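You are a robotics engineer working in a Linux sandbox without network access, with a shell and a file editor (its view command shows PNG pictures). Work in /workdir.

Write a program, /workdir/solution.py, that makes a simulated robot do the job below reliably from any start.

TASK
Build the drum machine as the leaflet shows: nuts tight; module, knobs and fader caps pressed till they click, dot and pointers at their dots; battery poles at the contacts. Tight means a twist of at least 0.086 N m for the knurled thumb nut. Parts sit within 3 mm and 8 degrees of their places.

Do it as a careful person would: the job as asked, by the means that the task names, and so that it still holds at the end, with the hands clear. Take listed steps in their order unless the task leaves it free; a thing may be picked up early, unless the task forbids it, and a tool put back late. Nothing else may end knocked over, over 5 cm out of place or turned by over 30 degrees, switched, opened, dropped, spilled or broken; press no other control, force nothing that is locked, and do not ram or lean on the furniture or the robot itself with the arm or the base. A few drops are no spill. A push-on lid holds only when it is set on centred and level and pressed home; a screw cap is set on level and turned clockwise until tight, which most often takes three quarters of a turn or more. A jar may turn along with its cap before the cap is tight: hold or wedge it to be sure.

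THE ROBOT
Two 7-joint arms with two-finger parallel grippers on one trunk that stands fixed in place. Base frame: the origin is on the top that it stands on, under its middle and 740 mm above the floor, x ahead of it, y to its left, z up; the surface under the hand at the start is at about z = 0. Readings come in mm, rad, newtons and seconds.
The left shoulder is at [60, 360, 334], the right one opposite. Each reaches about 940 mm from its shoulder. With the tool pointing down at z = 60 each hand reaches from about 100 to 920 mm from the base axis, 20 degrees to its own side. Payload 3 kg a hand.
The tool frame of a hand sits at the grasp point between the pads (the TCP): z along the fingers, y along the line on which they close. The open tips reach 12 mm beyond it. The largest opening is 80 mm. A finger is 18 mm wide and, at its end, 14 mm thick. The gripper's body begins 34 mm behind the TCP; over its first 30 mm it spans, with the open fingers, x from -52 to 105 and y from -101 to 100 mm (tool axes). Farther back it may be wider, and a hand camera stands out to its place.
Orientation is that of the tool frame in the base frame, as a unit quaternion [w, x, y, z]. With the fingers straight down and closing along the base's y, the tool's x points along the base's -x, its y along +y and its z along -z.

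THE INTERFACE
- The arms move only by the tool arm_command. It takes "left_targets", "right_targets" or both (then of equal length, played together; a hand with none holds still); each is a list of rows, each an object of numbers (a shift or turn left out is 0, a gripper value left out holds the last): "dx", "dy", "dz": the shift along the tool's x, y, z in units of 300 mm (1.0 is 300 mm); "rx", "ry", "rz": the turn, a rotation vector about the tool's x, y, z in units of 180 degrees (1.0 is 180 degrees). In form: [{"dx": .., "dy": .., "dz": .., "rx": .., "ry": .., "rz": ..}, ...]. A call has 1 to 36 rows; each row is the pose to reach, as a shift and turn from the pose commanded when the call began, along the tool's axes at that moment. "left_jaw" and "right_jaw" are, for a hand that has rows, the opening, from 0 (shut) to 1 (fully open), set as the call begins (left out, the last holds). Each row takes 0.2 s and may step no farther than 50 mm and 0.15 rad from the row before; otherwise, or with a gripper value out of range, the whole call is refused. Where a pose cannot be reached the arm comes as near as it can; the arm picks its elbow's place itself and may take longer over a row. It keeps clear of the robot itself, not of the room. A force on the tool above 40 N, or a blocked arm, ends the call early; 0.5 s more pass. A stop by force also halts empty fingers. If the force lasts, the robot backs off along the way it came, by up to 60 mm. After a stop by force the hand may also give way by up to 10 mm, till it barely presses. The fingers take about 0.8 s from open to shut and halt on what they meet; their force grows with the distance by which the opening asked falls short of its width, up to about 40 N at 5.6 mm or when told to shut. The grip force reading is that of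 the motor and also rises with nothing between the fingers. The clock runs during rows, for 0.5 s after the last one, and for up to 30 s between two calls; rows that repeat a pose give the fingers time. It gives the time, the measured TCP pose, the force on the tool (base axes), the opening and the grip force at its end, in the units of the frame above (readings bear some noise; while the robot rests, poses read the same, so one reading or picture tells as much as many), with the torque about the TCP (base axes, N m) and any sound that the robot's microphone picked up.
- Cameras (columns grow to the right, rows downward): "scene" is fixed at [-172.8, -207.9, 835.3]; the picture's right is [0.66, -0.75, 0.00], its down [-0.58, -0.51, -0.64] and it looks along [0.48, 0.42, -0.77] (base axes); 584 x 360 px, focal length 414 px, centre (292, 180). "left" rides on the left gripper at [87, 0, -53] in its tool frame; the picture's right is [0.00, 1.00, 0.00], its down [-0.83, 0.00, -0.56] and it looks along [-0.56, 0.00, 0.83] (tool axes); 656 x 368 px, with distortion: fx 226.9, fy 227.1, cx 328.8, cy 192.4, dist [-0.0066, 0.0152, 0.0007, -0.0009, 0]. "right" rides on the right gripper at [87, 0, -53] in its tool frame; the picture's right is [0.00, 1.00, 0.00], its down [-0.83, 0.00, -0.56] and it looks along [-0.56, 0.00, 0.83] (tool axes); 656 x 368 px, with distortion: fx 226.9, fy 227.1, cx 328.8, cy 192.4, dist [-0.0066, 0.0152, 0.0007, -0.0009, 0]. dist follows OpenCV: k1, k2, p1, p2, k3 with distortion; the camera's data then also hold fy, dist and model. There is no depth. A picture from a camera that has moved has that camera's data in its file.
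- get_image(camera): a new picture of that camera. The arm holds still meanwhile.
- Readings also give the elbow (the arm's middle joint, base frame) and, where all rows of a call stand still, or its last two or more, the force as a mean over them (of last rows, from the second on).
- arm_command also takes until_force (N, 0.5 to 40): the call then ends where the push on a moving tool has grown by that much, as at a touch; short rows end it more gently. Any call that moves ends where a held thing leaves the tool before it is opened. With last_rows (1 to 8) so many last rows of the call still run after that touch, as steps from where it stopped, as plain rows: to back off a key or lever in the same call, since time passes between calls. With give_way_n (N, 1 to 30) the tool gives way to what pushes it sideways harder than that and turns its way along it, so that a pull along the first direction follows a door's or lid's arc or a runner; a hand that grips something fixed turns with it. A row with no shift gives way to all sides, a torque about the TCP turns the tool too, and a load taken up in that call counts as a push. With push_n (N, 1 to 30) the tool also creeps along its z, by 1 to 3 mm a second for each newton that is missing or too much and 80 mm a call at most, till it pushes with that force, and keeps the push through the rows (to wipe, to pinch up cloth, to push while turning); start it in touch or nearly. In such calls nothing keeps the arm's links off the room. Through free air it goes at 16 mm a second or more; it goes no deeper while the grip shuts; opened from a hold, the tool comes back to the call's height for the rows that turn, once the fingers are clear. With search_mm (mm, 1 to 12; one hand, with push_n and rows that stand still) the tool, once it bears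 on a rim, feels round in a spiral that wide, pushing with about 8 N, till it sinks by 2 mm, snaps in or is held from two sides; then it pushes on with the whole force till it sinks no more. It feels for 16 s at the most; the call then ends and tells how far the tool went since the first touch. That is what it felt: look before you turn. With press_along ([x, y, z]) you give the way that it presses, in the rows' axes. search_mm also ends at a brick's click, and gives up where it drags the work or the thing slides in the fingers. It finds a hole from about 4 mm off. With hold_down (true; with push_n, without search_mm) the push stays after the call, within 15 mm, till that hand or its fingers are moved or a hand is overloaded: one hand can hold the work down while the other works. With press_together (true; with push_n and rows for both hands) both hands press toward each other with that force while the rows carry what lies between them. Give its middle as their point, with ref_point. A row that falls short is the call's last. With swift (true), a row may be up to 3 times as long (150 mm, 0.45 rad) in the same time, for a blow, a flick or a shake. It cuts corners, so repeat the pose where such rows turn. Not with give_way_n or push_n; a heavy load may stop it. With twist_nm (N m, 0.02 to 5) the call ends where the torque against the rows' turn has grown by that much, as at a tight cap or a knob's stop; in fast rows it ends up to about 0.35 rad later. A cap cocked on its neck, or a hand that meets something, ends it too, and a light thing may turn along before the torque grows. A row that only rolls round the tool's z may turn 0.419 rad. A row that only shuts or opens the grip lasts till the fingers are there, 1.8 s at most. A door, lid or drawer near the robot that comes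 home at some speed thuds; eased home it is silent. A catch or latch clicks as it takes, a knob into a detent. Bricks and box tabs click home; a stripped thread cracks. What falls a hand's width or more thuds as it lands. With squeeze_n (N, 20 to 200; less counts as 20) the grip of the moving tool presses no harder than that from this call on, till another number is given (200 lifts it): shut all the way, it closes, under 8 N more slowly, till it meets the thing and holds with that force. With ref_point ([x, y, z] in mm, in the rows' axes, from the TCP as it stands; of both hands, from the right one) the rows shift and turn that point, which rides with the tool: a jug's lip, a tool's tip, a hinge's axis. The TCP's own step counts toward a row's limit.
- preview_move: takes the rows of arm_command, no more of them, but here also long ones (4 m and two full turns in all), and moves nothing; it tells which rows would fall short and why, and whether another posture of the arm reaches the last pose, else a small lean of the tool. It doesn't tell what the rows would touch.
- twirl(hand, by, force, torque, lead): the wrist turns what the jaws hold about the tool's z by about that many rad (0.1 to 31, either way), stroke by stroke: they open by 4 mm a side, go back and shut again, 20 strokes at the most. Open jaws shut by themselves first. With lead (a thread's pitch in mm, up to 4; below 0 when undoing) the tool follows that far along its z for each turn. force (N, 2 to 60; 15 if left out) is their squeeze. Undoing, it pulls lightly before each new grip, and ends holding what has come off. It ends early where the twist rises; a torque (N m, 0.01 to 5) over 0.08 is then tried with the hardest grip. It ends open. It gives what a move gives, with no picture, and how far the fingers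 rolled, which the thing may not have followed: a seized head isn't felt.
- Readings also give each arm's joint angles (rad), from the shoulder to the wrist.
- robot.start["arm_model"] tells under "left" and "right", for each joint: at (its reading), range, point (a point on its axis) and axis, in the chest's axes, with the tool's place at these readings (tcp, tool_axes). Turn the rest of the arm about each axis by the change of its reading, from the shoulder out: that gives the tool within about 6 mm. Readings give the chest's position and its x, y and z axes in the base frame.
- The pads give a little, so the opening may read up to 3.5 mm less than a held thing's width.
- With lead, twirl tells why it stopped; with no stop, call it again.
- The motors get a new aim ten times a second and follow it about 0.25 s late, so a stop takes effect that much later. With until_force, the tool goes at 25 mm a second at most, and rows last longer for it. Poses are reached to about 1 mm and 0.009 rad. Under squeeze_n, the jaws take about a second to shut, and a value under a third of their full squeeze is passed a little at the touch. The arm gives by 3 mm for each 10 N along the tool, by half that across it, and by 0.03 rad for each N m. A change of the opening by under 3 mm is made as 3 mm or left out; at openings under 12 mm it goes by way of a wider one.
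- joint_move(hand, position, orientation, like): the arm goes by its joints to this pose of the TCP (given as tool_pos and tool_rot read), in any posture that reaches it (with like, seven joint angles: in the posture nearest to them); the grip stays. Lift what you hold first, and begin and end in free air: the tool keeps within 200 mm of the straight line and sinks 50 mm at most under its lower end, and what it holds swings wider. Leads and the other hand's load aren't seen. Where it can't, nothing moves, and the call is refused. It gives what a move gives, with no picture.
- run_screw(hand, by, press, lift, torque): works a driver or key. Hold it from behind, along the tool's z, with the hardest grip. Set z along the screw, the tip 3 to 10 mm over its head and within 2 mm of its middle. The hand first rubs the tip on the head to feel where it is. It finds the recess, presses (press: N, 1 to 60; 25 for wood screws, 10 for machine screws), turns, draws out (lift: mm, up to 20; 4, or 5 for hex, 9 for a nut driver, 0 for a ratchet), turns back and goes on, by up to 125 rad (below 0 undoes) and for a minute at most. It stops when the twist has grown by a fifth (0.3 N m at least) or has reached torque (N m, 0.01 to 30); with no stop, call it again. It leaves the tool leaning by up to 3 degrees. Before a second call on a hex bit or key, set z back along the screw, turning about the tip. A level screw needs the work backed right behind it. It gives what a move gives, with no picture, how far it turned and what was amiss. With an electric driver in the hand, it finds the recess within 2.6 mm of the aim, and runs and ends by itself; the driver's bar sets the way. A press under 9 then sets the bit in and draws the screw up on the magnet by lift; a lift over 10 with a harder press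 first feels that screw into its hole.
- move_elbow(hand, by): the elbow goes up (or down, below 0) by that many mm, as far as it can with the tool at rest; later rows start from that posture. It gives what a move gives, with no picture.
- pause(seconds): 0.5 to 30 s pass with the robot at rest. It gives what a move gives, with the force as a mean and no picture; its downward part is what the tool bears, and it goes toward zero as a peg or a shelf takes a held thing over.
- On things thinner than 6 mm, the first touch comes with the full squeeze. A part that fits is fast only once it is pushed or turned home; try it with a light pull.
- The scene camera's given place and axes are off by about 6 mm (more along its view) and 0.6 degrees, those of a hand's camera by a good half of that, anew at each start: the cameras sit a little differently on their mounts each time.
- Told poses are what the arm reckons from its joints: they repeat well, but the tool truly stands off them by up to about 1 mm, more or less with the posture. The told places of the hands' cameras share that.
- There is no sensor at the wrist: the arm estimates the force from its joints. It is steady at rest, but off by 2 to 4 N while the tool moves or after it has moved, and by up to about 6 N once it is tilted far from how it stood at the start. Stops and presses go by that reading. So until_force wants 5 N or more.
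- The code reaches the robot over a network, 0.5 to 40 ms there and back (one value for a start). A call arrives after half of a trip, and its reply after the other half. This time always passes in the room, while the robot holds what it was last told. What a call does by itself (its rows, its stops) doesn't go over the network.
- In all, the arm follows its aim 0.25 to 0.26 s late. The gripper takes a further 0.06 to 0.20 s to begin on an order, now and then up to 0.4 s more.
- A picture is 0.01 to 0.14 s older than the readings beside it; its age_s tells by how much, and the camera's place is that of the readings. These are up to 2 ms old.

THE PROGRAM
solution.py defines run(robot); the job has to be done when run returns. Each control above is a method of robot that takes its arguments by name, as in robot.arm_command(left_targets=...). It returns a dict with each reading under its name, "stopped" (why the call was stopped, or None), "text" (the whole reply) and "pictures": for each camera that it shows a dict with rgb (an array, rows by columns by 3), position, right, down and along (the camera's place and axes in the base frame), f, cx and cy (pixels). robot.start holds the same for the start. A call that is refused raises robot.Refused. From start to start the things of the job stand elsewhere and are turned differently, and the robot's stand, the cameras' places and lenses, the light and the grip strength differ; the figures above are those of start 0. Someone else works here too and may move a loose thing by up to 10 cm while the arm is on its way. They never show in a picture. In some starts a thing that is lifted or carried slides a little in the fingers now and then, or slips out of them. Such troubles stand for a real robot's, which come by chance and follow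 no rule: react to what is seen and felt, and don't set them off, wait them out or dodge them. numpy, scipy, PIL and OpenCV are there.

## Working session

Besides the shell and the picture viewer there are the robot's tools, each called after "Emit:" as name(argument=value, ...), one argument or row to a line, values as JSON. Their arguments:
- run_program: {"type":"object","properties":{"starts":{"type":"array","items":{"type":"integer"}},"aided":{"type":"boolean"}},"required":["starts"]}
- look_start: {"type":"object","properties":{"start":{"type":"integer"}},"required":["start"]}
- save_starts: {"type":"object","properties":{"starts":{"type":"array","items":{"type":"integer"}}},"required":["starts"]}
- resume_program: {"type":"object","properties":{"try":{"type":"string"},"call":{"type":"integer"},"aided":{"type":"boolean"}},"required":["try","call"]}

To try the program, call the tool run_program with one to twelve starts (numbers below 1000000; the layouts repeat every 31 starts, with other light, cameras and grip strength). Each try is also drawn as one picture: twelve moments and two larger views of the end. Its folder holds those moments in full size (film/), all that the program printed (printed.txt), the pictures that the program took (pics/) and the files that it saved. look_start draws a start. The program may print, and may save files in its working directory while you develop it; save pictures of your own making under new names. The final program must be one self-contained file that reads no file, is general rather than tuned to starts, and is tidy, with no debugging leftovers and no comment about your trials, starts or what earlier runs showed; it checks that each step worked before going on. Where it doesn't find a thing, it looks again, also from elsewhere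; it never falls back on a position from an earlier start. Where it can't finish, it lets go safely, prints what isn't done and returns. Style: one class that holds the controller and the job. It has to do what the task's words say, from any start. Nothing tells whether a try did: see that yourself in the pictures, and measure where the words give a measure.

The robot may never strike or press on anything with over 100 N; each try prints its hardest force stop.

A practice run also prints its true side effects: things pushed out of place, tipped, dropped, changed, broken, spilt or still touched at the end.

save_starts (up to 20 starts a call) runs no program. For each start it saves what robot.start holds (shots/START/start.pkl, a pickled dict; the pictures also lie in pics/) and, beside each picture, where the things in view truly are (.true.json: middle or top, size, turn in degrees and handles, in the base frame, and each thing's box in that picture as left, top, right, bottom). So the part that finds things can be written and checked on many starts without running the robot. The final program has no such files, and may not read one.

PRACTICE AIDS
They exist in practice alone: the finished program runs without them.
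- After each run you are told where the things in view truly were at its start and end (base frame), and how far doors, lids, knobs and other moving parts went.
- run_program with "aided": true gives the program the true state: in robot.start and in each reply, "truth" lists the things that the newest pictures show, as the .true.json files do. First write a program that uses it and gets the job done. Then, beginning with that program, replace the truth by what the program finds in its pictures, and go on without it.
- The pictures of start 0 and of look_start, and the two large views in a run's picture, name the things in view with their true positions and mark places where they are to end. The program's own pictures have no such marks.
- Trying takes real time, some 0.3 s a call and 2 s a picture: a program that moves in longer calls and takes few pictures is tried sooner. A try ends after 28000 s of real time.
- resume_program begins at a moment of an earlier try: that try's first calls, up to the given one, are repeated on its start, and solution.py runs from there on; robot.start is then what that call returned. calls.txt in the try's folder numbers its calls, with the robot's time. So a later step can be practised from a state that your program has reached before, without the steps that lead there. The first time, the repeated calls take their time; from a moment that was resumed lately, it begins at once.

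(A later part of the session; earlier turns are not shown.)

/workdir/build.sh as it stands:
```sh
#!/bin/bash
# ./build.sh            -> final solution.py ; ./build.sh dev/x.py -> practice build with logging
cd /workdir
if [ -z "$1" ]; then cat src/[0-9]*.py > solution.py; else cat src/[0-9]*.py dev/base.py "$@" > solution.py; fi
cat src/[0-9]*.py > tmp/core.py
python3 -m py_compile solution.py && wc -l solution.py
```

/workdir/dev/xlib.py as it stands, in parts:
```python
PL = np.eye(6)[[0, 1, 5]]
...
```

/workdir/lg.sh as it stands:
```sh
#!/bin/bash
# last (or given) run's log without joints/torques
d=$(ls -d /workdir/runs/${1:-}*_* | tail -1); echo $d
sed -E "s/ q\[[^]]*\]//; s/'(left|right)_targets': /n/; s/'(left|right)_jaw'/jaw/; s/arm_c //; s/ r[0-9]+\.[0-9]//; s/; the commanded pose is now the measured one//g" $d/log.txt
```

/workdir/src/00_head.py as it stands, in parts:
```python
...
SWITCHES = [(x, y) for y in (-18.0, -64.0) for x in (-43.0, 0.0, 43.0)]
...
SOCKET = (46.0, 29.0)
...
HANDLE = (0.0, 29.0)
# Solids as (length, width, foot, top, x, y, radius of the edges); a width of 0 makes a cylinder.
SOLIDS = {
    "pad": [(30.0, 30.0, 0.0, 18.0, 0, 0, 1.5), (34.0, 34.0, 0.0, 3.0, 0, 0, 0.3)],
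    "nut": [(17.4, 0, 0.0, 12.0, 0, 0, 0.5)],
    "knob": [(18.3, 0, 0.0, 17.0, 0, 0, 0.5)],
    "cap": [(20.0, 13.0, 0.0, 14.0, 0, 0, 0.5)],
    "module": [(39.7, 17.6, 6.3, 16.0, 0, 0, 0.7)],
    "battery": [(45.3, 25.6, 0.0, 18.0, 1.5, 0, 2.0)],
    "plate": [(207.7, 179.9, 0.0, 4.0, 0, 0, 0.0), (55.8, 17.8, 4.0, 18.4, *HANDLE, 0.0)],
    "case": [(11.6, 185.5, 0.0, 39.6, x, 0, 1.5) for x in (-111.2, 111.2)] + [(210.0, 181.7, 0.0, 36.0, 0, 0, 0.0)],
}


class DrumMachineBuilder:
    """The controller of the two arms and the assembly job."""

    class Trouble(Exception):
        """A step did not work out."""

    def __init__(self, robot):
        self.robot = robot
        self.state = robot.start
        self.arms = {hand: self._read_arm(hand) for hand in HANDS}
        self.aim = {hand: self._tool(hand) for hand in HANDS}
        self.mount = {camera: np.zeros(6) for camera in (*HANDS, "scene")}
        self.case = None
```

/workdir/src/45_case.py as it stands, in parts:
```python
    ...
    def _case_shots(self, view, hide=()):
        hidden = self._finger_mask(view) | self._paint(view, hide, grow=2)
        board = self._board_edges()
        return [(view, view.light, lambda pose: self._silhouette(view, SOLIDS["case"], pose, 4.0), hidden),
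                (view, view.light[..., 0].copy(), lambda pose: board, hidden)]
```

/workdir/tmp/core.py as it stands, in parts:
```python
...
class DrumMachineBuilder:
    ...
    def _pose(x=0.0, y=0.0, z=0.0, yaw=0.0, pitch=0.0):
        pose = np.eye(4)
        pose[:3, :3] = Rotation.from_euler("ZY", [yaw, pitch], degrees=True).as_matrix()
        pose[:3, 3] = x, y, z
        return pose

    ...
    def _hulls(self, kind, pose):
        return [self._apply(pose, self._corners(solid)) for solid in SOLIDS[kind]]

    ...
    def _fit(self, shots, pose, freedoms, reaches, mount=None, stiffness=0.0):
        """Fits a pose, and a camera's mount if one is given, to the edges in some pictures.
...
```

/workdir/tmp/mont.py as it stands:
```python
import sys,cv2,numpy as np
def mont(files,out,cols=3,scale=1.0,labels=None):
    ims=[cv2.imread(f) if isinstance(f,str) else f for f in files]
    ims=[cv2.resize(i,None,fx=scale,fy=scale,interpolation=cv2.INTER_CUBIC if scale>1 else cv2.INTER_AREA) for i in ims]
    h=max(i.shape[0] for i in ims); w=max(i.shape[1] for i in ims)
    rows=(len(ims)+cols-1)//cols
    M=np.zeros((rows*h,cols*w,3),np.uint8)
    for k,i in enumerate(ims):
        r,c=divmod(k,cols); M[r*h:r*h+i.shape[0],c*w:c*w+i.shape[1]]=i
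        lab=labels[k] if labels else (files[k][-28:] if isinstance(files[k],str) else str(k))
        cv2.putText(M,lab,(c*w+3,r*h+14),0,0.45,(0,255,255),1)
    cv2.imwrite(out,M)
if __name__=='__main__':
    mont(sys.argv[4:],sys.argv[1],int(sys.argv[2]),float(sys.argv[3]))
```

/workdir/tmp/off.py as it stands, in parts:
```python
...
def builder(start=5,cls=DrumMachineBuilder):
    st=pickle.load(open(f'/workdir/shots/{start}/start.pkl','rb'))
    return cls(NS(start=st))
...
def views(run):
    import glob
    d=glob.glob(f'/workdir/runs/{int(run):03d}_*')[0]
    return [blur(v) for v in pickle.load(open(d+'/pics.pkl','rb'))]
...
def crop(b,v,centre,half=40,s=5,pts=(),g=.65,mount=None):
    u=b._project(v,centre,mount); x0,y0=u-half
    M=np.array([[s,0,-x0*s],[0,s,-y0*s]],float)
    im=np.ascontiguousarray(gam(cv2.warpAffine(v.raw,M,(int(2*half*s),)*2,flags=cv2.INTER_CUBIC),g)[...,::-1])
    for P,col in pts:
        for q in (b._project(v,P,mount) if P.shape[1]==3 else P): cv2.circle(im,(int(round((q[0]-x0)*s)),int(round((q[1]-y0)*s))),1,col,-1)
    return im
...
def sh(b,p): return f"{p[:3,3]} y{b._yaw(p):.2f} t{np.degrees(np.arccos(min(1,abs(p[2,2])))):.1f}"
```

Emit:
resume_program(
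  try="019_start5",
  call=302,
  aided=true,
)

```text
start 5: the program ran to its end; ended at 442 s after 30 calls; force stops 0; side effects: dm nut3 is still touched; picture: runs/020_start5/film.png
truly, at the start (base frame, mm): drum machine case middle [310.0, 31.0, 26.0], turned -90.0 degrees; square battery middle [477.0, 198.0, 9.0], turned 57.0 degrees; red drum pad middle [259.0, -200.0, 9.0], turned -8.0 degrees; blue drum pad middle [153.0, -231.0, 9.0], turned 45.0 degrees; yellow drum pad middle [148.0, -18.0, 9.0], turned 89.0 degrees; blue drum pad middle [235.0, -140.0, 9.0], turned 112.0 degrees; yellow drum pad middle [344.0, -243.0, 9.0], turned -2.0 degrees; red drum pad middle [527.0, -225.0, 9.0], turned 11.0 degrees; face plate middle [275.0, 324.0, 9.0], turned -35.0 degrees; sound module middle [539.0, 363.0, 8.0], turned -86.0 degrees; knurled thumb nut middle [315.0, -161.0, 6.0], turned 88.0 degrees; knurled thumb nut middle [536.0, -362.0, 6.0], turned 61.0 degrees; knurled thumb nut middle [281.0, -261.0, 6.0], turned 92.0 degrees; knurled thumb nut middle [375.0, -163.0, 6.0], turned 127.0 degrees; black pointer knob middle [481.0, 4.0, 9.0], turned 19.0 degrees; teal pointer knob middle [451.0, -274.0, 9.0], turned 102.0 degrees
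truly, at the end (base frame, mm): drum machine case middle [311.0, 30.0, 26.0], turned -90.0 degrees; red drum pad middle [293.0, -12.0, 37.0], turned 0.0 degrees; blue drum pad middle [153.0, -231.0, 9.0], turned 45.0 degrees; yellow drum pad middle [293.0, 30.0, 37.0], turned 90.0 degrees; blue drum pad middle [293.0, 73.0, 37.0], turned 90.0 degrees; yellow drum pad middle [246.0, -12.0, 37.0], turned 0.0 degrees; red drum pad middle [247.0, 74.0, 37.0], turned 0.0 degrees; face plate middle [311.0, 30.0, 45.0], turned -90.0 degrees; knurled thumb nut middle [315.0, -161.0, 6.0], turned 88.0 degrees; knurled thumb nut middle [536.0, -362.0, 6.0], turned 61.0 degrees; knurled thumb nut middle [281.0, -261.0, 6.0], turned 92.0 degrees; knurled thumb nut middle [385.0, -62.0, 45.0], turned 93.0 degrees; black pointer knob middle [481.0, 4.0, 9.0], turned 19.0 degrees; teal pointer knob middle [451.0, -274.0, 9.0], turned 102.0 degrees; black pointer knob middle [461.0, -60.0, 9.0], turned -101.0 degrees; teal pointer knob middle [485.0, -330.0, 9.0], turned -20.0 degrees
truly, parts that move: flat card box right lid wing turns from 90 (shut) to 0 (open) degrees: 0 at the start, 0 to 0 on the way, 0 at the end; flat card box right back ear turns from 90 (shut) to 0 (open) degrees: 0 at the start, 0 to 0 on the way, 0 at the end
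```

```bash
cd /workdir; ./lg.sh | grep -v "pic " | cut -c1-300
```

```text
/workdir/runs/020_start5
  #1 r {n3} -> [384.9 -62.3  53.9] y61.8 t0.3 F[1.3, -1.6, 0.8] T[0.12, 0.18, -0.09] w26.9 g0.0 t424  
  #2 r {n1, jaw: 0.0} -> [385.1 -62.4  53.9] y61.8 t0.2 F[2.5, -1.8, 0.7] T[0.08, 0.18, -0.12] w16.8 g32.1 t425  
  #3 r {n3} -> [385.1 -62.4  53.9] y57.4 t0.2 F[1.0, -2.5, 2.8] T[0.1, 0.02, 0.19] w16.8 g32.3 t426  
[('case', [311.0, 30.0, 26.0], -90.0), (' nut', [385.0, -62.0, 45.0], 102.0)]
  #5 r {n3} -> [385.1 -62.3  53.9] y52.5 t0.3 F[0.7, -2.4, 0.3] T[0.3, 0.11, 0.04] w16.8 g31.4 t428  
[('case', [311.0, 30.0, 26.0], -90.0), (' nut', [385.0, -62.0, 45.0], 99.0)]
  #7 r {n3} -> [385.2 -62.3  53.9] y47.2 t0.2 F[1.5, -2.3, 0.0] T[0.23, 0.04, 0.1] w17.0 g31.5 t429  
[('case', [311.0, 30.0, 26.0], -90.0), (' nut', [385.0, -62.0, 45.0], 99.0)]
  #9 r {n3} -> [385.2 -62.3  53.9] y42.3 t0.3 F[1.0, -1.9, 0.3] T[0.24, 0.19, 0.04] w17.0 g31.9 t430  
[('case', [311.0, 30.0, 26.0], -90.0), (' nut', [385.0, -62.0, 45.0], 99.0)]
  #11 r {n3} -> [385.3 -62.3  53.9] y36.9 t0.3 F[1.3, -1.8, 0.3] T[0.25, 0.14, -0.05] w16.8 g32.2 t431  
[('case', [311.0, 30.0, 26.0], -90.0), (' nut', [385.0, -62.0, 45.0], 99.0)]
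  #13 r {n3} -> [385.3 -62.3  53.9] y31.9 t0.3 F[-0.1, -1.0, 1.0] T[-0.01, 0.05, -0.07] w16.6 g31.8 t432  
[('case', [311.0, 30.0, 26.0], -90.0), (' nut', [385.0, -62.0, 45.0], 99.0)]
  #15 r {n3} -> [385.3 -62.3  53.9] y27.3 t0.2 F[1.8, -2.3, 0.8] T[0.18, 0.3, 0.01] w16.6 g32.1 t433  
[('case', [311.0, 30.0, 26.0], -90.0), (' nut', [385.0, -62.0, 45.0], 99.0)]
  #17 r {n3} -> [385.3 -62.4  53.9] y22.4 t0.2 F[-0.4, 0.4, 1.0] T[-0.26, -0.02, 0.11] w16.6 g31.5 t434  
[('case', [311.0, 30.0, 26.0], -90.0), (' nut', [385.0, -62.0, 45.0], 97.0)]
  #19 r {n3} -> [385.3 -62.4  53.8] y17.2 t0.2 F[-0.2, -1.8, 1.6] T[-0.08, 0.05, 0.14] w16.6 g32.1 t436  
[('case', [311.0, 30.0, 26.0], -90.0), (' nut', [385.0, -62.0, 45.0], 94.0)]
  #21 r {n3} -> [385.4 -62.4  53.8] y12.2 t0.0 F[0.1, -0.1, -0.3] T[0.0, -0.02, 0.08] w16.8 g32.1 t437  
[('case', [311.0, 30.0, 26.0], -90.0), (' nut', [385.0, -62.0, 45.0], 94.0)]
  #23 r {n3} -> [385.4 -62.5  53.8] y7.3 t0.0 F[-0.5, -0.7, -0.6] T[0.05, 0.0, 0.06] w17.0 g31.8 t438  
[('case', [311.0, 30.0, 26.0], -90.0), (' nut', [385.0, -62.0, 45.0], 93.0)]
  #25 r {n3} -> [385.4 -62.5  53.8] y2.3 t0.0 F[-0.2, 0.2, 0.3] T[-0.27, 0.0, 0.04] w17.0 g32.1 t439  
[('case', [311.0, 30.0, 26.0], -90.0), (' nut', [385.0, -62.0, 45.0], 93.0)]
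  #27 r {n3} -> [385.3 -62.5  53.8] y-2.7 t0.0 F[0.8, -1.4, -0.7] T[0.09, 0.11, 0.05] w17.0 g32.0 t440  
[('case', [311.0, 30.0, 26.0], -90.0), (' nut', [385.0, -62.0, 45.0], 93.0)]
  #29 r {n3} -> [385.4 -62.6  53.9] y-8.0 t0.0 F[2.3, -1.1, -0.5] T[0.21, 0.19, -0.13] w16.8 g32.0 t442  
[('case', [311.0, 30.0, 26.0], -90.0), (' nut', [385.0, -62.0, 45.0], 93.0)]
real time 65 cpu 1 calls 30
```

```bash
cd /workdir
python3 - <<'EOF'
s=open('src/00_head.py').read()
a=s.index('SOLIDS = {'); e=s.index('class DrumMachineBuilder')
s=s[:a]+'''SOLIDS = {
    "pad": [(30.0, 30.0, 0.0, 17.6, 0, 0, 1.5), (34.0, 34.0, 0.0, 2.5, 0, 0, 0.3)],
    "nut": [(17.4, 0, 0.0, 12.0, 0, 0, 0.5)],
    "knob": [(18.3, 0, 0.0, 17.0, 0, 0, 0.5)],
    "cap": [(20.0, 13.0, 0.0, 14.0, 0, 0, 0.5)],
    "module": [(39.7, 17.6, 5.5, 15.1, 0, 0, 0.7)],
    "battery": [(45.6, 25.6, 0.0, 17.1, 1.5, 0, 2.0)],
    "plate": [(207.7, 179.9, 0.0, 3.1, 0, 0, 0.0), (55.8, 17.8, 3.1, 17.7, *HANDLE, 0.0)],
    "case": [(11.6, 185.5, 0.0, 38.7, x, 0, 1.5) for x in (-111.2, 111.2)] + [(210.0, 181.7, 0.0, 35.2, 0, 0, 0.0)],
}


'''+s[e:]
open('src/00_head.py','w').write(s)
s=open('src/45_case.py').read()
s=s.replace('31.2','30.3').replace('33.6','32.7').replace('22.5','21.6')
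open('src/45_case.py','w').write(s)
EOF
./build.sh
cat > tmp/t9.py <<'EOF'
from off import *
b=builder(); V=views(15); C=b._pose(310.41,30.39,0,-90.4); PL=np.eye(6)[[0,1,5]]
hide=[c for s in SWITCHES[:4]+SWITCHES[5:] for c in b._hulls('pad',C@b._pose(*s,28))]+b._hulls('module',C@b._pose(*SOCKET,17.3))
b.mount['right']=np.array([-1.35,.76,-2.93,.27,.03,.03])
f=b._fit([s for v in V for s in b._case_shots(v,hide)],C,PL,[4,3,2,2],b.mount['right']); print(sh(b,f.pose),f.mount,f.share); b.mount['right']=f.mount
V=views(10)[:4]
f=b._fit([s for v in V for s in b._case_shots(v)],C,PL,[8,6,4,3,2,2],np.zeros(6)); print(sh(b,f.pose),f.mount,f.share); b.mount['left']=f.mount
V=views(19)
ims=[]
for P in [(375,-163,6),(423,-154,7),(491,-148,7),(461,-60,9)]:
    ims+=[crop(b,v,np.array(P,float),30,5) for v in V[:3]]
ims+=[crop(b,V[k],V[k].tool[:3,3]-[0,0,z],30,5) for k,z in ((3,49),(4,9),(5,9),(7,15),(8,15),(9,12),(10,12),(12,12),(13,50))]
mont(ims,'tmp/a.png',6,1)
EOF
python3 tmp/t9.py
```

```text
460 solution.py
[310.54  30.31   0.  ] y-90.08 t0.0 [-2.06  0.26 -2.13  0.26  0.27 -0.21] 0.846433770014556
[309.95  31.54   0.  ] y-90.80 t0.0 [ 2.49  0.16 -3.81 -0.24 -0.24  0.37] 0.8949720670391061
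```

View /workdir/tmp/a.png

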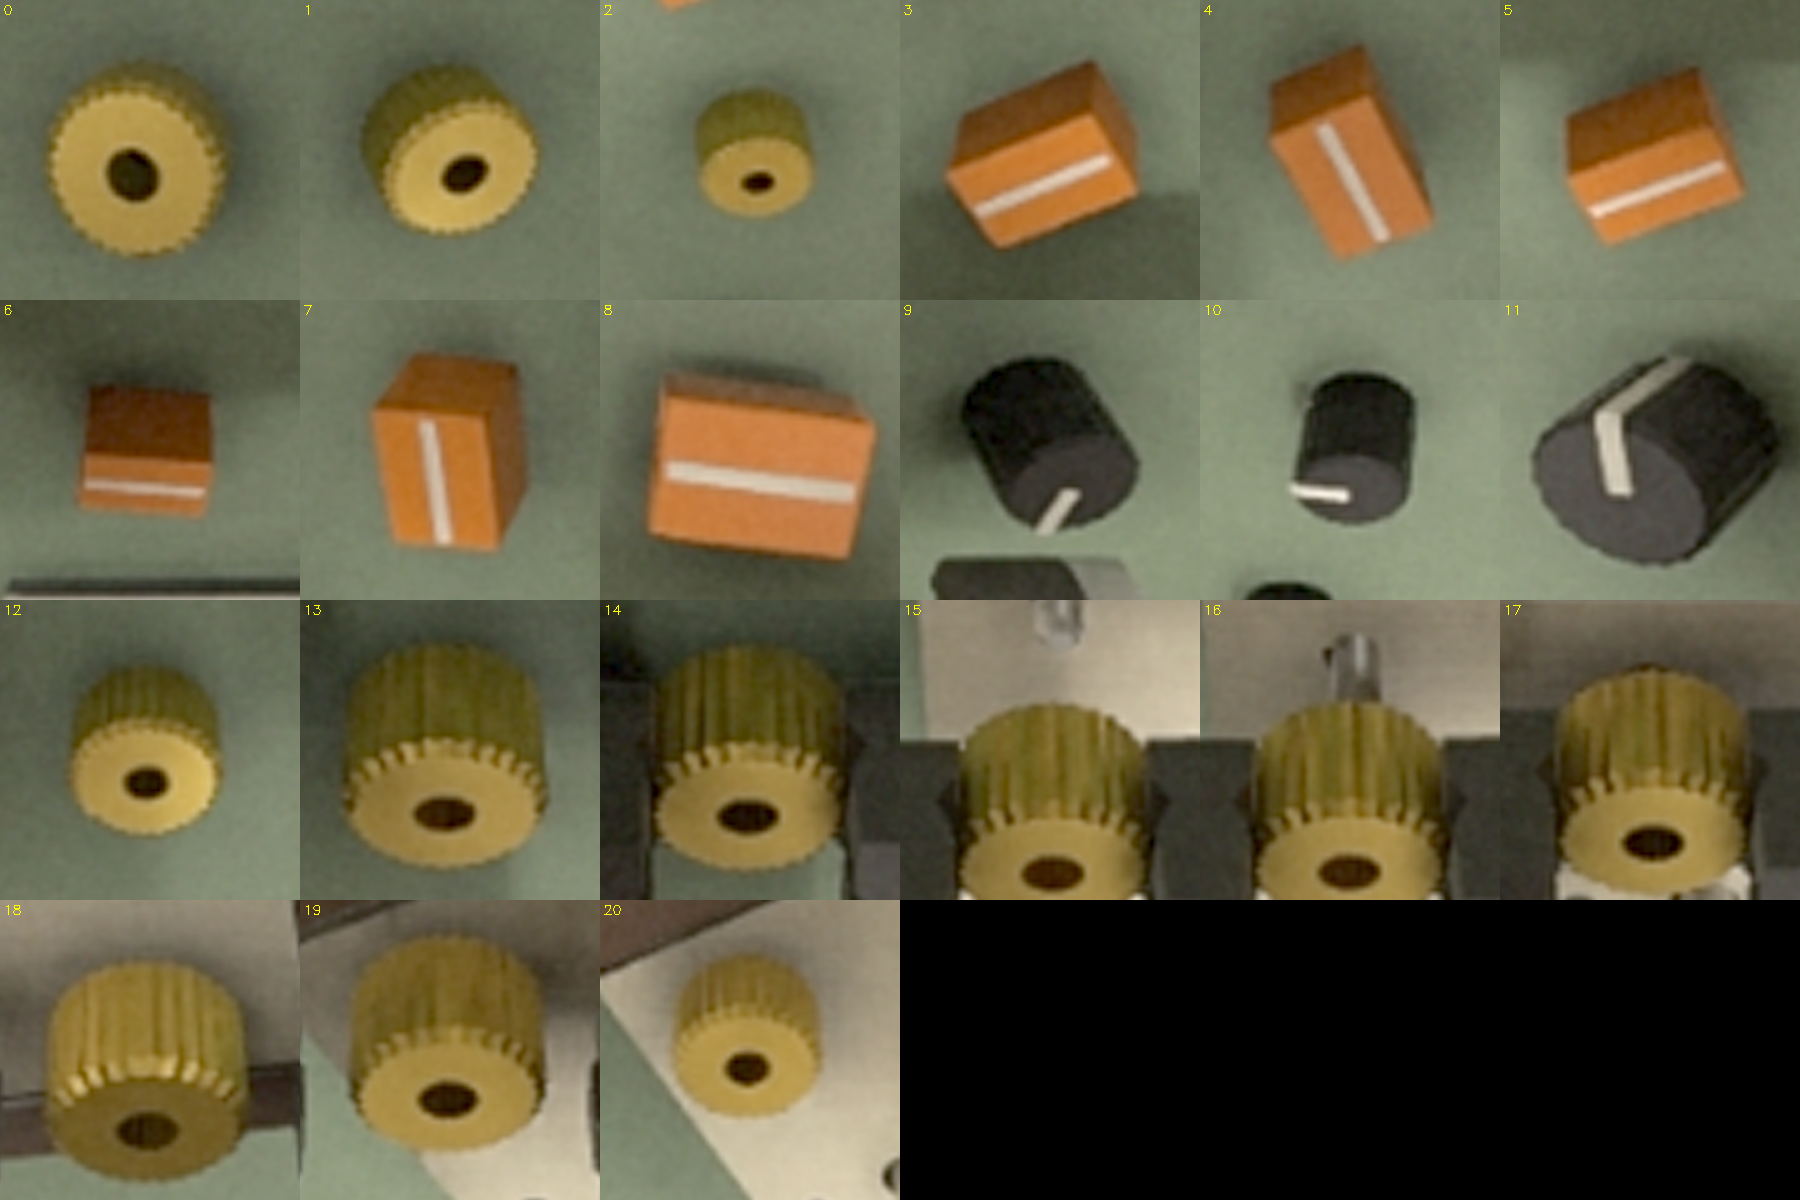

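```bash
cd /workdir; ls; ls src dev tmp runs; wc -l src/*.py dev/*.py
```

```text
__pycache__
build.sh
dev
lg.sh
pics
runs
shots
solution.py
src
start0
tmp
dev:
base.py
e1.py
e2.py
e3.py
e4.py
e5.py
e6.py
e7.py
e8.py
e9.py
xlib.py

runs:
003_start5
004_start5
005_start5
006_start5
007_start5
008_start5
009_start5
010_start5
011_start5
012_start5
013_start5
014_start5
015_start5
016_start5
017_start5
018_start5
019_start5
020_start5

src:
00_head.py
10_geom.py
20_kin.py
30_motion.py
40_vision.py
45_case.py
99_run.py

tmp:
a.png
b.png
battery.png
core.py
d5.pkl
geo.py
kin.py
lib0.py
m2.py
m3.py
module.png
mont.py
off.py
pfit.py
t1.py
t2.py
t3.py
t4.py
t5.py
t6.py
t7.py
t8.py
t9.py
   61 src/00_head.py
   69 src/10_geom.py
   80 src/20_kin.py
   45 src/30_motion.py
  167 src/40_vision.py
   35 src/45_case.py
    3 src/99_run.py
   75 dev/base.py
   41 dev/e1.py
   34 dev/e2.py
   29 dev/e3.py
   35 dev/e4.py
   44 dev/e5.py
   20 dev/e6.py
   37 dev/e7.py
   28 dev/e8.py
   16 dev/e9.py
   96 dev/xlib.py
  915 total
```

```bash
cd /workdir; cat src/00_head.py src/10_geom.py src/20_kin.py src/30_motion.py
```

```text
"""Builds the drum machine kit with two arms, from their cameras and force readings alone.

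Lengths are in mm, joint angles in rad and yaws in degrees. A pose is a 4x4 matrix in the base
frame. The case's frame lies on the table under its middle, with x along the row of knobs and y
toward them; a part's frame lies under its middle and is parallel to the case's once it is fitted.
"""
from types import SimpleNamespace

import cv2
import numpy as np
from scipy import ndimage
from scipy.spatial.transform import Rotation

HANDS = ("left", "right")
POINTING_DOWN = np.diag([-1.0, 1.0, -1.0, 1.0])
TIP = 12.0          # finger tips beyond the tool's origin
FINGER = 14.0       # thickness of a finger at its end
FULL_OPENING = 80.0
GAMMA = 2.2         # of the pictures

# The arm stretched upright, from the shoulder: elbow, wrist from the elbow, tool from the wrist.
UPPER_ARM = np.array([82.5, 0.0, 316.0])
FOREARM = np.array([-82.5, 0.0, 384.0])
WRIST = np.array([-88.0, 0.0, 207.0])

# The kit, in the case's frame.
SWITCHES = [(x, y) for y in (-18.0, -64.0) for x in (-43.0, 0.0, 43.0)]
STUDS = [(-92.0, 75.0), (92.0, -75.0), (92.0, 75.0), (-92.0, -75.0)]
SHAFTS = [(x, 68.0) for x in (-54.0, -18.0, 18.0, 54.0)]
FADERS = (-87.0, 87.0)
SOCKET = (46.0, 29.0)
HOLDER = (-32.0, 29.0)
HANDLE = (0.0, 29.0)

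# Solids as (length, width, foot, top, x, y, radius of the edges); a width of 0 makes a cylinder.
SOLIDS = {
    "pad": [(30.0, 30.0, 0.0, 17.6, 0, 0, 1.5), (34.0, 34.0, 0.0, 2.5, 0, 0, 0.3)],
    "nut": [(17.4, 0, 0.0, 12.0, 0, 0, 0.5)],
    "knob": [(18.3, 0, 0.0, 17.0, 0, 0, 0.5)],
    "cap": [(20.0, 13.0, 0.0, 14.0, 0, 0, 0.5)],
    "module": [(39.7, 17.6, 5.5, 15.1, 0, 0, 0.7)],
    "battery": [(45.6, 25.6, 0.0, 17.1, 1.5, 0, 2.0)],
    "plate": [(207.7, 179.9, 0.0, 3.1, 0, 0, 0.0), (55.8, 17.8, 3.1, 17.7, *HANDLE, 0.0)],
    "case": [(11.6, 185.5, 0.0, 38.7, x, 0, 1.5) for x in (-111.2, 111.2)] + [(210.0, 181.7, 0.0, 35.2, 0, 0, 0.0)],
}


class DrumMachineBuilder:
    """The controller of the two arms and the assembly job."""

    class Trouble(Exception):
        """A step did not work out."""

    def __init__(self, robot):
        self.robot = robot
        self.state = robot.start
        self.arms = {hand: self._read_arm(hand) for hand in HANDS}
        self.aim = {hand: self._tool(hand) for hand in HANDS}
        self.mount = {camera: np.zeros(6) for camera in (*HANDS, "scene")}
        self.case = None

    # ------------------------------------------------------------------ geometry

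    @staticmethod
    def _pose(x=0.0, y=0.0, z=0.0, yaw=0.0, pitch=0.0):
        pose = np.eye(4)
        pose[:3, :3] = Rotation.from_euler("ZY", [yaw, pitch], degrees=True).as_matrix()
        pose[:3, 3] = x, y, z
        return pose

    @classmethod
    def _down(cls, x, y, z, yaw=0.0, pitch=0.0):
        """A tool pose with the fingers down; at yaw 0 the camera is on the side of -x."""
        return cls._pose(x, y, z, yaw, pitch) @ POINTING_DOWN

    @staticmethod
    def _shifted(pose, x=0.0, y=0.0, z=0.0):
        pose = pose.copy()
        pose[:3, 3] += x, y, z
        return pose

    @staticmethod
    def _twisted(pose, twist):
        """The pose shifted by twist[:3] and turned about its origin by twist[3:] (degrees)."""
        pose = pose.copy()
        pose[:3, :3] = cv2.Rodrigues(np.radians(twist[3:6]))[0] @ pose[:3, :3]
        pose[:3, 3] += twist[:3]
        return pose

    @staticmethod
    def _between(start, end):
        """The twist, in base axes, that takes one pose to another."""
        turn = Rotation.from_matrix(end[:3, :3] @ start[:3, :3].T).as_rotvec(degrees=True)
        return np.r_[end[:3, 3] - start[:3, 3], turn]

    @staticmethod
    def _apply(pose, points):
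        return np.asarray(points, float) @ pose[:3, :3].T + pose[:3, 3]

    @staticmethod
    def _yaw(pose):
        return np.degrees(np.arctan2(-pose[0, 1], pose[1, 1]))

    @staticmethod
    def _ring(length, width, x=0.0, y=0.0, z=0.0):
        """Corners of a level rectangle, or of a circle if the width is 0, anticlockwise."""
        if width:
            flat = np.array([[1, -1], [1, 1], [-1, 1], [-1, -1]]) * [length / 2, width / 2]
        else:
            angles = np.linspace(0, 2 * np.pi, 24, endpoint=False)
            flat = np.c_[np.cos(angles), np.sin(angles)] * length / 2
        return np.c_[flat + [x, y], np.full(len(flat), z)]

    @classmethod
    def _corners(cls, solid):
        length, width, foot, top, x, y = solid[:6]
        return np.vstack([cls._ring(length, width, x, y, z) for z in (foot, top)])

    @staticmethod
    def _along(ring, spacing, margin=0.0):
        """Points on a closed polygon with their directions, as rows of six numbers."""
        rows = []
        for start, end in zip(ring, np.roll(ring, -1, axis=0)):
            length = np.linalg.norm(end - start)
            count = max(1, int((length - 2 * margin) / spacing))
            steps = margin + (np.arange(count) + 0.5) * (length - 2 * margin) / count
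            way = (end - start) / length
            rows.append(np.c_[start + steps[:, None] * way, np.tile(way, (count, 1))])
        return np.vstack(rows)

    # ------------------------------------------------------------------ kinematics

    def _read_arm(self, hand):
        """Shoulder, joint ranges and the signs that mirror this arm into a common convention."""
        model = self.robot.start["arm_model"][hand]
        mirror = np.sign(model["axis"][0][2])
        signs = np.array([mirror, 1, mirror, 1, mirror, 1, mirror])
        shoulder = np.array(model["point"][1]) + [0, 0, self.robot.start["chest position"][2]]
        return SimpleNamespace(shoulder=shoulder, signs=signs, side=np.sign(shoulder[1]),
                               limits=np.sort(np.array(model["range"]) * signs[:, None]))

    def _joints(self, hand):
        return np.array(self.state[hand + "_joint angles"]) * self.arms[hand].signs

    def _tool(self, hand):
        w, x, y, z = self.state[hand + "_tool_rot"]
        pose = np.eye(4)
        pose[:3, :3] = Rotation.from_quat([x, y, z, w]).as_matrix()
        pose[:3, 3] = self.state[hand + "_tool_pos"]
        return pose

    @staticmethod
    def _turns(axis, angles):
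        """Rotation matrices about y or z, one for each angle."""
        cos, sin = np.cos(angles), np.sin(angles)
        zero, one = np.zeros_like(cos), np.ones_like(cos)
        rows = ([cos, -sin, zero, sin, cos, zero, zero, zero, one] if axis == "z"
                else [cos, zero, sin, zero, one, zero, -sin, zero, cos])
        return np.stack(rows, -1).reshape(-1, 3, 3)

    def _chain(self, hand, joints):
        """Link rotations, elbow, wrist and tool poses for rows of joint angles."""
        joints = np.atleast_2d(joints)
        links, turn = [], np.eye(3)
        for axis, angles in zip("zyzyzyz", joints.T):
            turn = turn @ self._turns(axis, angles)
            links.append(turn)
        elbow = self.arms[hand].shoulder + links[2] @ UPPER_ARM
        wrist = elbow + links[3] @ FOREARM
        tool = np.tile(np.eye(4), (len(joints), 1, 1))
        tool[:, :3, :3], tool[:, :3, 3] = links[6], wrist + links[5] @ WRIST
        return SimpleNamespace(links=links, elbow=elbow, wrist=wrist, tool=tool)

    def _solve(self, hand, pose):
        """All postures that reach a pose, in closed form for a sweep of the last joint."""
        arm = self.arms[hand]
        q7 = np.tile(np.arange(*arm.limits[6], 0.02), 2)
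        branch = np.repeat([1, -1], len(q7) // 2)
        link6 = pose[:3, :3] @ self._turns("z", -q7)
        back = arm.shoulder - pose[:3, 3] + link6 @ WRIST
        upper, fore = np.linalg.norm(UPPER_ARM), np.linalg.norm(FOREARM)
        straight = np.arctan2(*UPPER_ARM[::2]) - np.arctan2(*FOREARM[::2])
        with np.errstate(invalid="ignore"):
            q4 = straight + np.arccos(((back ** 2).sum(1) - upper ** 2 - fore ** 2) / (2 * upper * fore))
            seen4 = -(self._turns("y", -q4) @ UPPER_ARM + FOREARM)
            seen6 = np.einsum("nji,nj->ni", link6, back)
            q6 = (branch * np.arccos(seen4[:, 2] / np.hypot(seen6[:, 0], seen6[:, 2]))
                  - np.arctan2(seen6[:, 0], seen6[:, 2]))
        seen5 = np.einsum("nij,nj->ni", self._turns("y", q6), seen6)
        q5 = np.arctan2(0.0, seen4[:, 0]) - np.arctan2(seen5[:, 1], seen5[:, 0])
        link3 = link6 @ self._turns("y", -q6) @ self._turns("z", -q5) @ self._turns("y", -q4)
        found = []
        for lean in (1, -1):
            q1 = np.arctan2(lean * link3[:, 1, 2], lean * link3[:, 0, 2])
            q2 = lean * np.arccos(np.clip(link3[:, 2, 2], -1, 1))
            q3 = np.arctan2(lean * link3[:, 2, 1], -lean * link3[:, 2, 0])
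            found.append(np.c_[q1, q2, q3, q4, q5, q6, q7])
        found = np.vstack(found)
        found[:, :6] = (found[:, :6] + np.pi) % (2 * np.pi) - np.pi
        return found[((found >= arm.limits[:, 0]) & (found <= arm.limits[:, 1])).all(1)]

    def _strain(self, hand, joints):
        """How awkward postures are: twisted, with the elbow low, or near a joint's end."""
        limits = self.arms[hand].limits
        slack = np.minimum(joints - limits[:, 0], limits[:, 1] - joints)
        slack[:, 3] = np.minimum(2 * slack[:, 3], joints[:, 3] - 0.45)
        sideways = np.abs(self._chain(hand, joints).links[3][:, 2, 1])
        return (0.3 * np.abs(joints[:, 2]) + 0.5 * np.abs(joints[:, 4]) + 4 * sideways ** 2
                + 40 * (np.maximum(0.25 - slack, 0) ** 2).sum(1))


    # ------------------------------------------------------------------ moves

    def _call(self, control, **arguments):
        try:
            self.state = getattr(self.robot, control)(**arguments)
        except self.robot.Refused as refusal:
            raise self.Trouble(f"{control} was refused: {refusal}") from refusal
        return self.state

    def _play(self, hand, poses, opening=None, **options):
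        """Takes a hand through poses in one call, and keeps track of the pose last commanded."""
        start = self.aim[hand]
        rows = []
        for pose in poses:
            twist = self._between(start, pose).reshape(2, 3) @ start[:3, :3] / [[300.0], [180.0]]
            rows.append(dict(zip(("dx", "dy", "dz", "rx", "ry", "rz"), twist.ravel().tolist())))
        options[hand + "_targets"] = rows
        if opening is not None:
            options[hand + "_jaw"] = float(np.clip(opening / FULL_OPENING, 0, 1))
        reply = self._call("arm_command", **options)
        cut = reply["stopped"] or "push_n" in options or "out of reach" in reply["text"]
        self.aim[hand] = self._tool(hand) if cut else poses[-1]
        return reply

    def _line(self, hand, pose, step=40.0, rest=1, **options):
        """Moves a hand straight to a pose, by so many mm a row, and rests there for some rows."""
        start = self.aim[hand]
        twist = self._between(start, pose)
        count = max(np.linalg.norm(twist[:3]) / step, np.linalg.norm(twist[3:]) / 7.5, 1)
        count = min(int(np.ceil(count)), 36 - rest)
        poses = [self._twisted(start, twist * row / count) for row in range(1, count + 1)]
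        return self._play(hand, poses + poses[-1:] * rest, **options)

    def _jaws(self, hand, opening, **options):
        self._play(hand, [self.aim[hand]], opening, **options)
        return self.state[hand + "_width"]

    def _swing(self, hand, pose, joints):
        """Goes by the joints to a pose, in the posture given."""
        x, y, z, w = Rotation.from_matrix(pose[:3, :3]).as_quat().tolist()
        reply = self._call("joint_move", hand=hand, position=pose[:3, 3].tolist(), orientation=[w, x, y, z],
                           like=(joints * self.arms[hand].signs).tolist())
        self.aim[hand] = self._tool(hand) if reply["stopped"] else pose
        return reply
```

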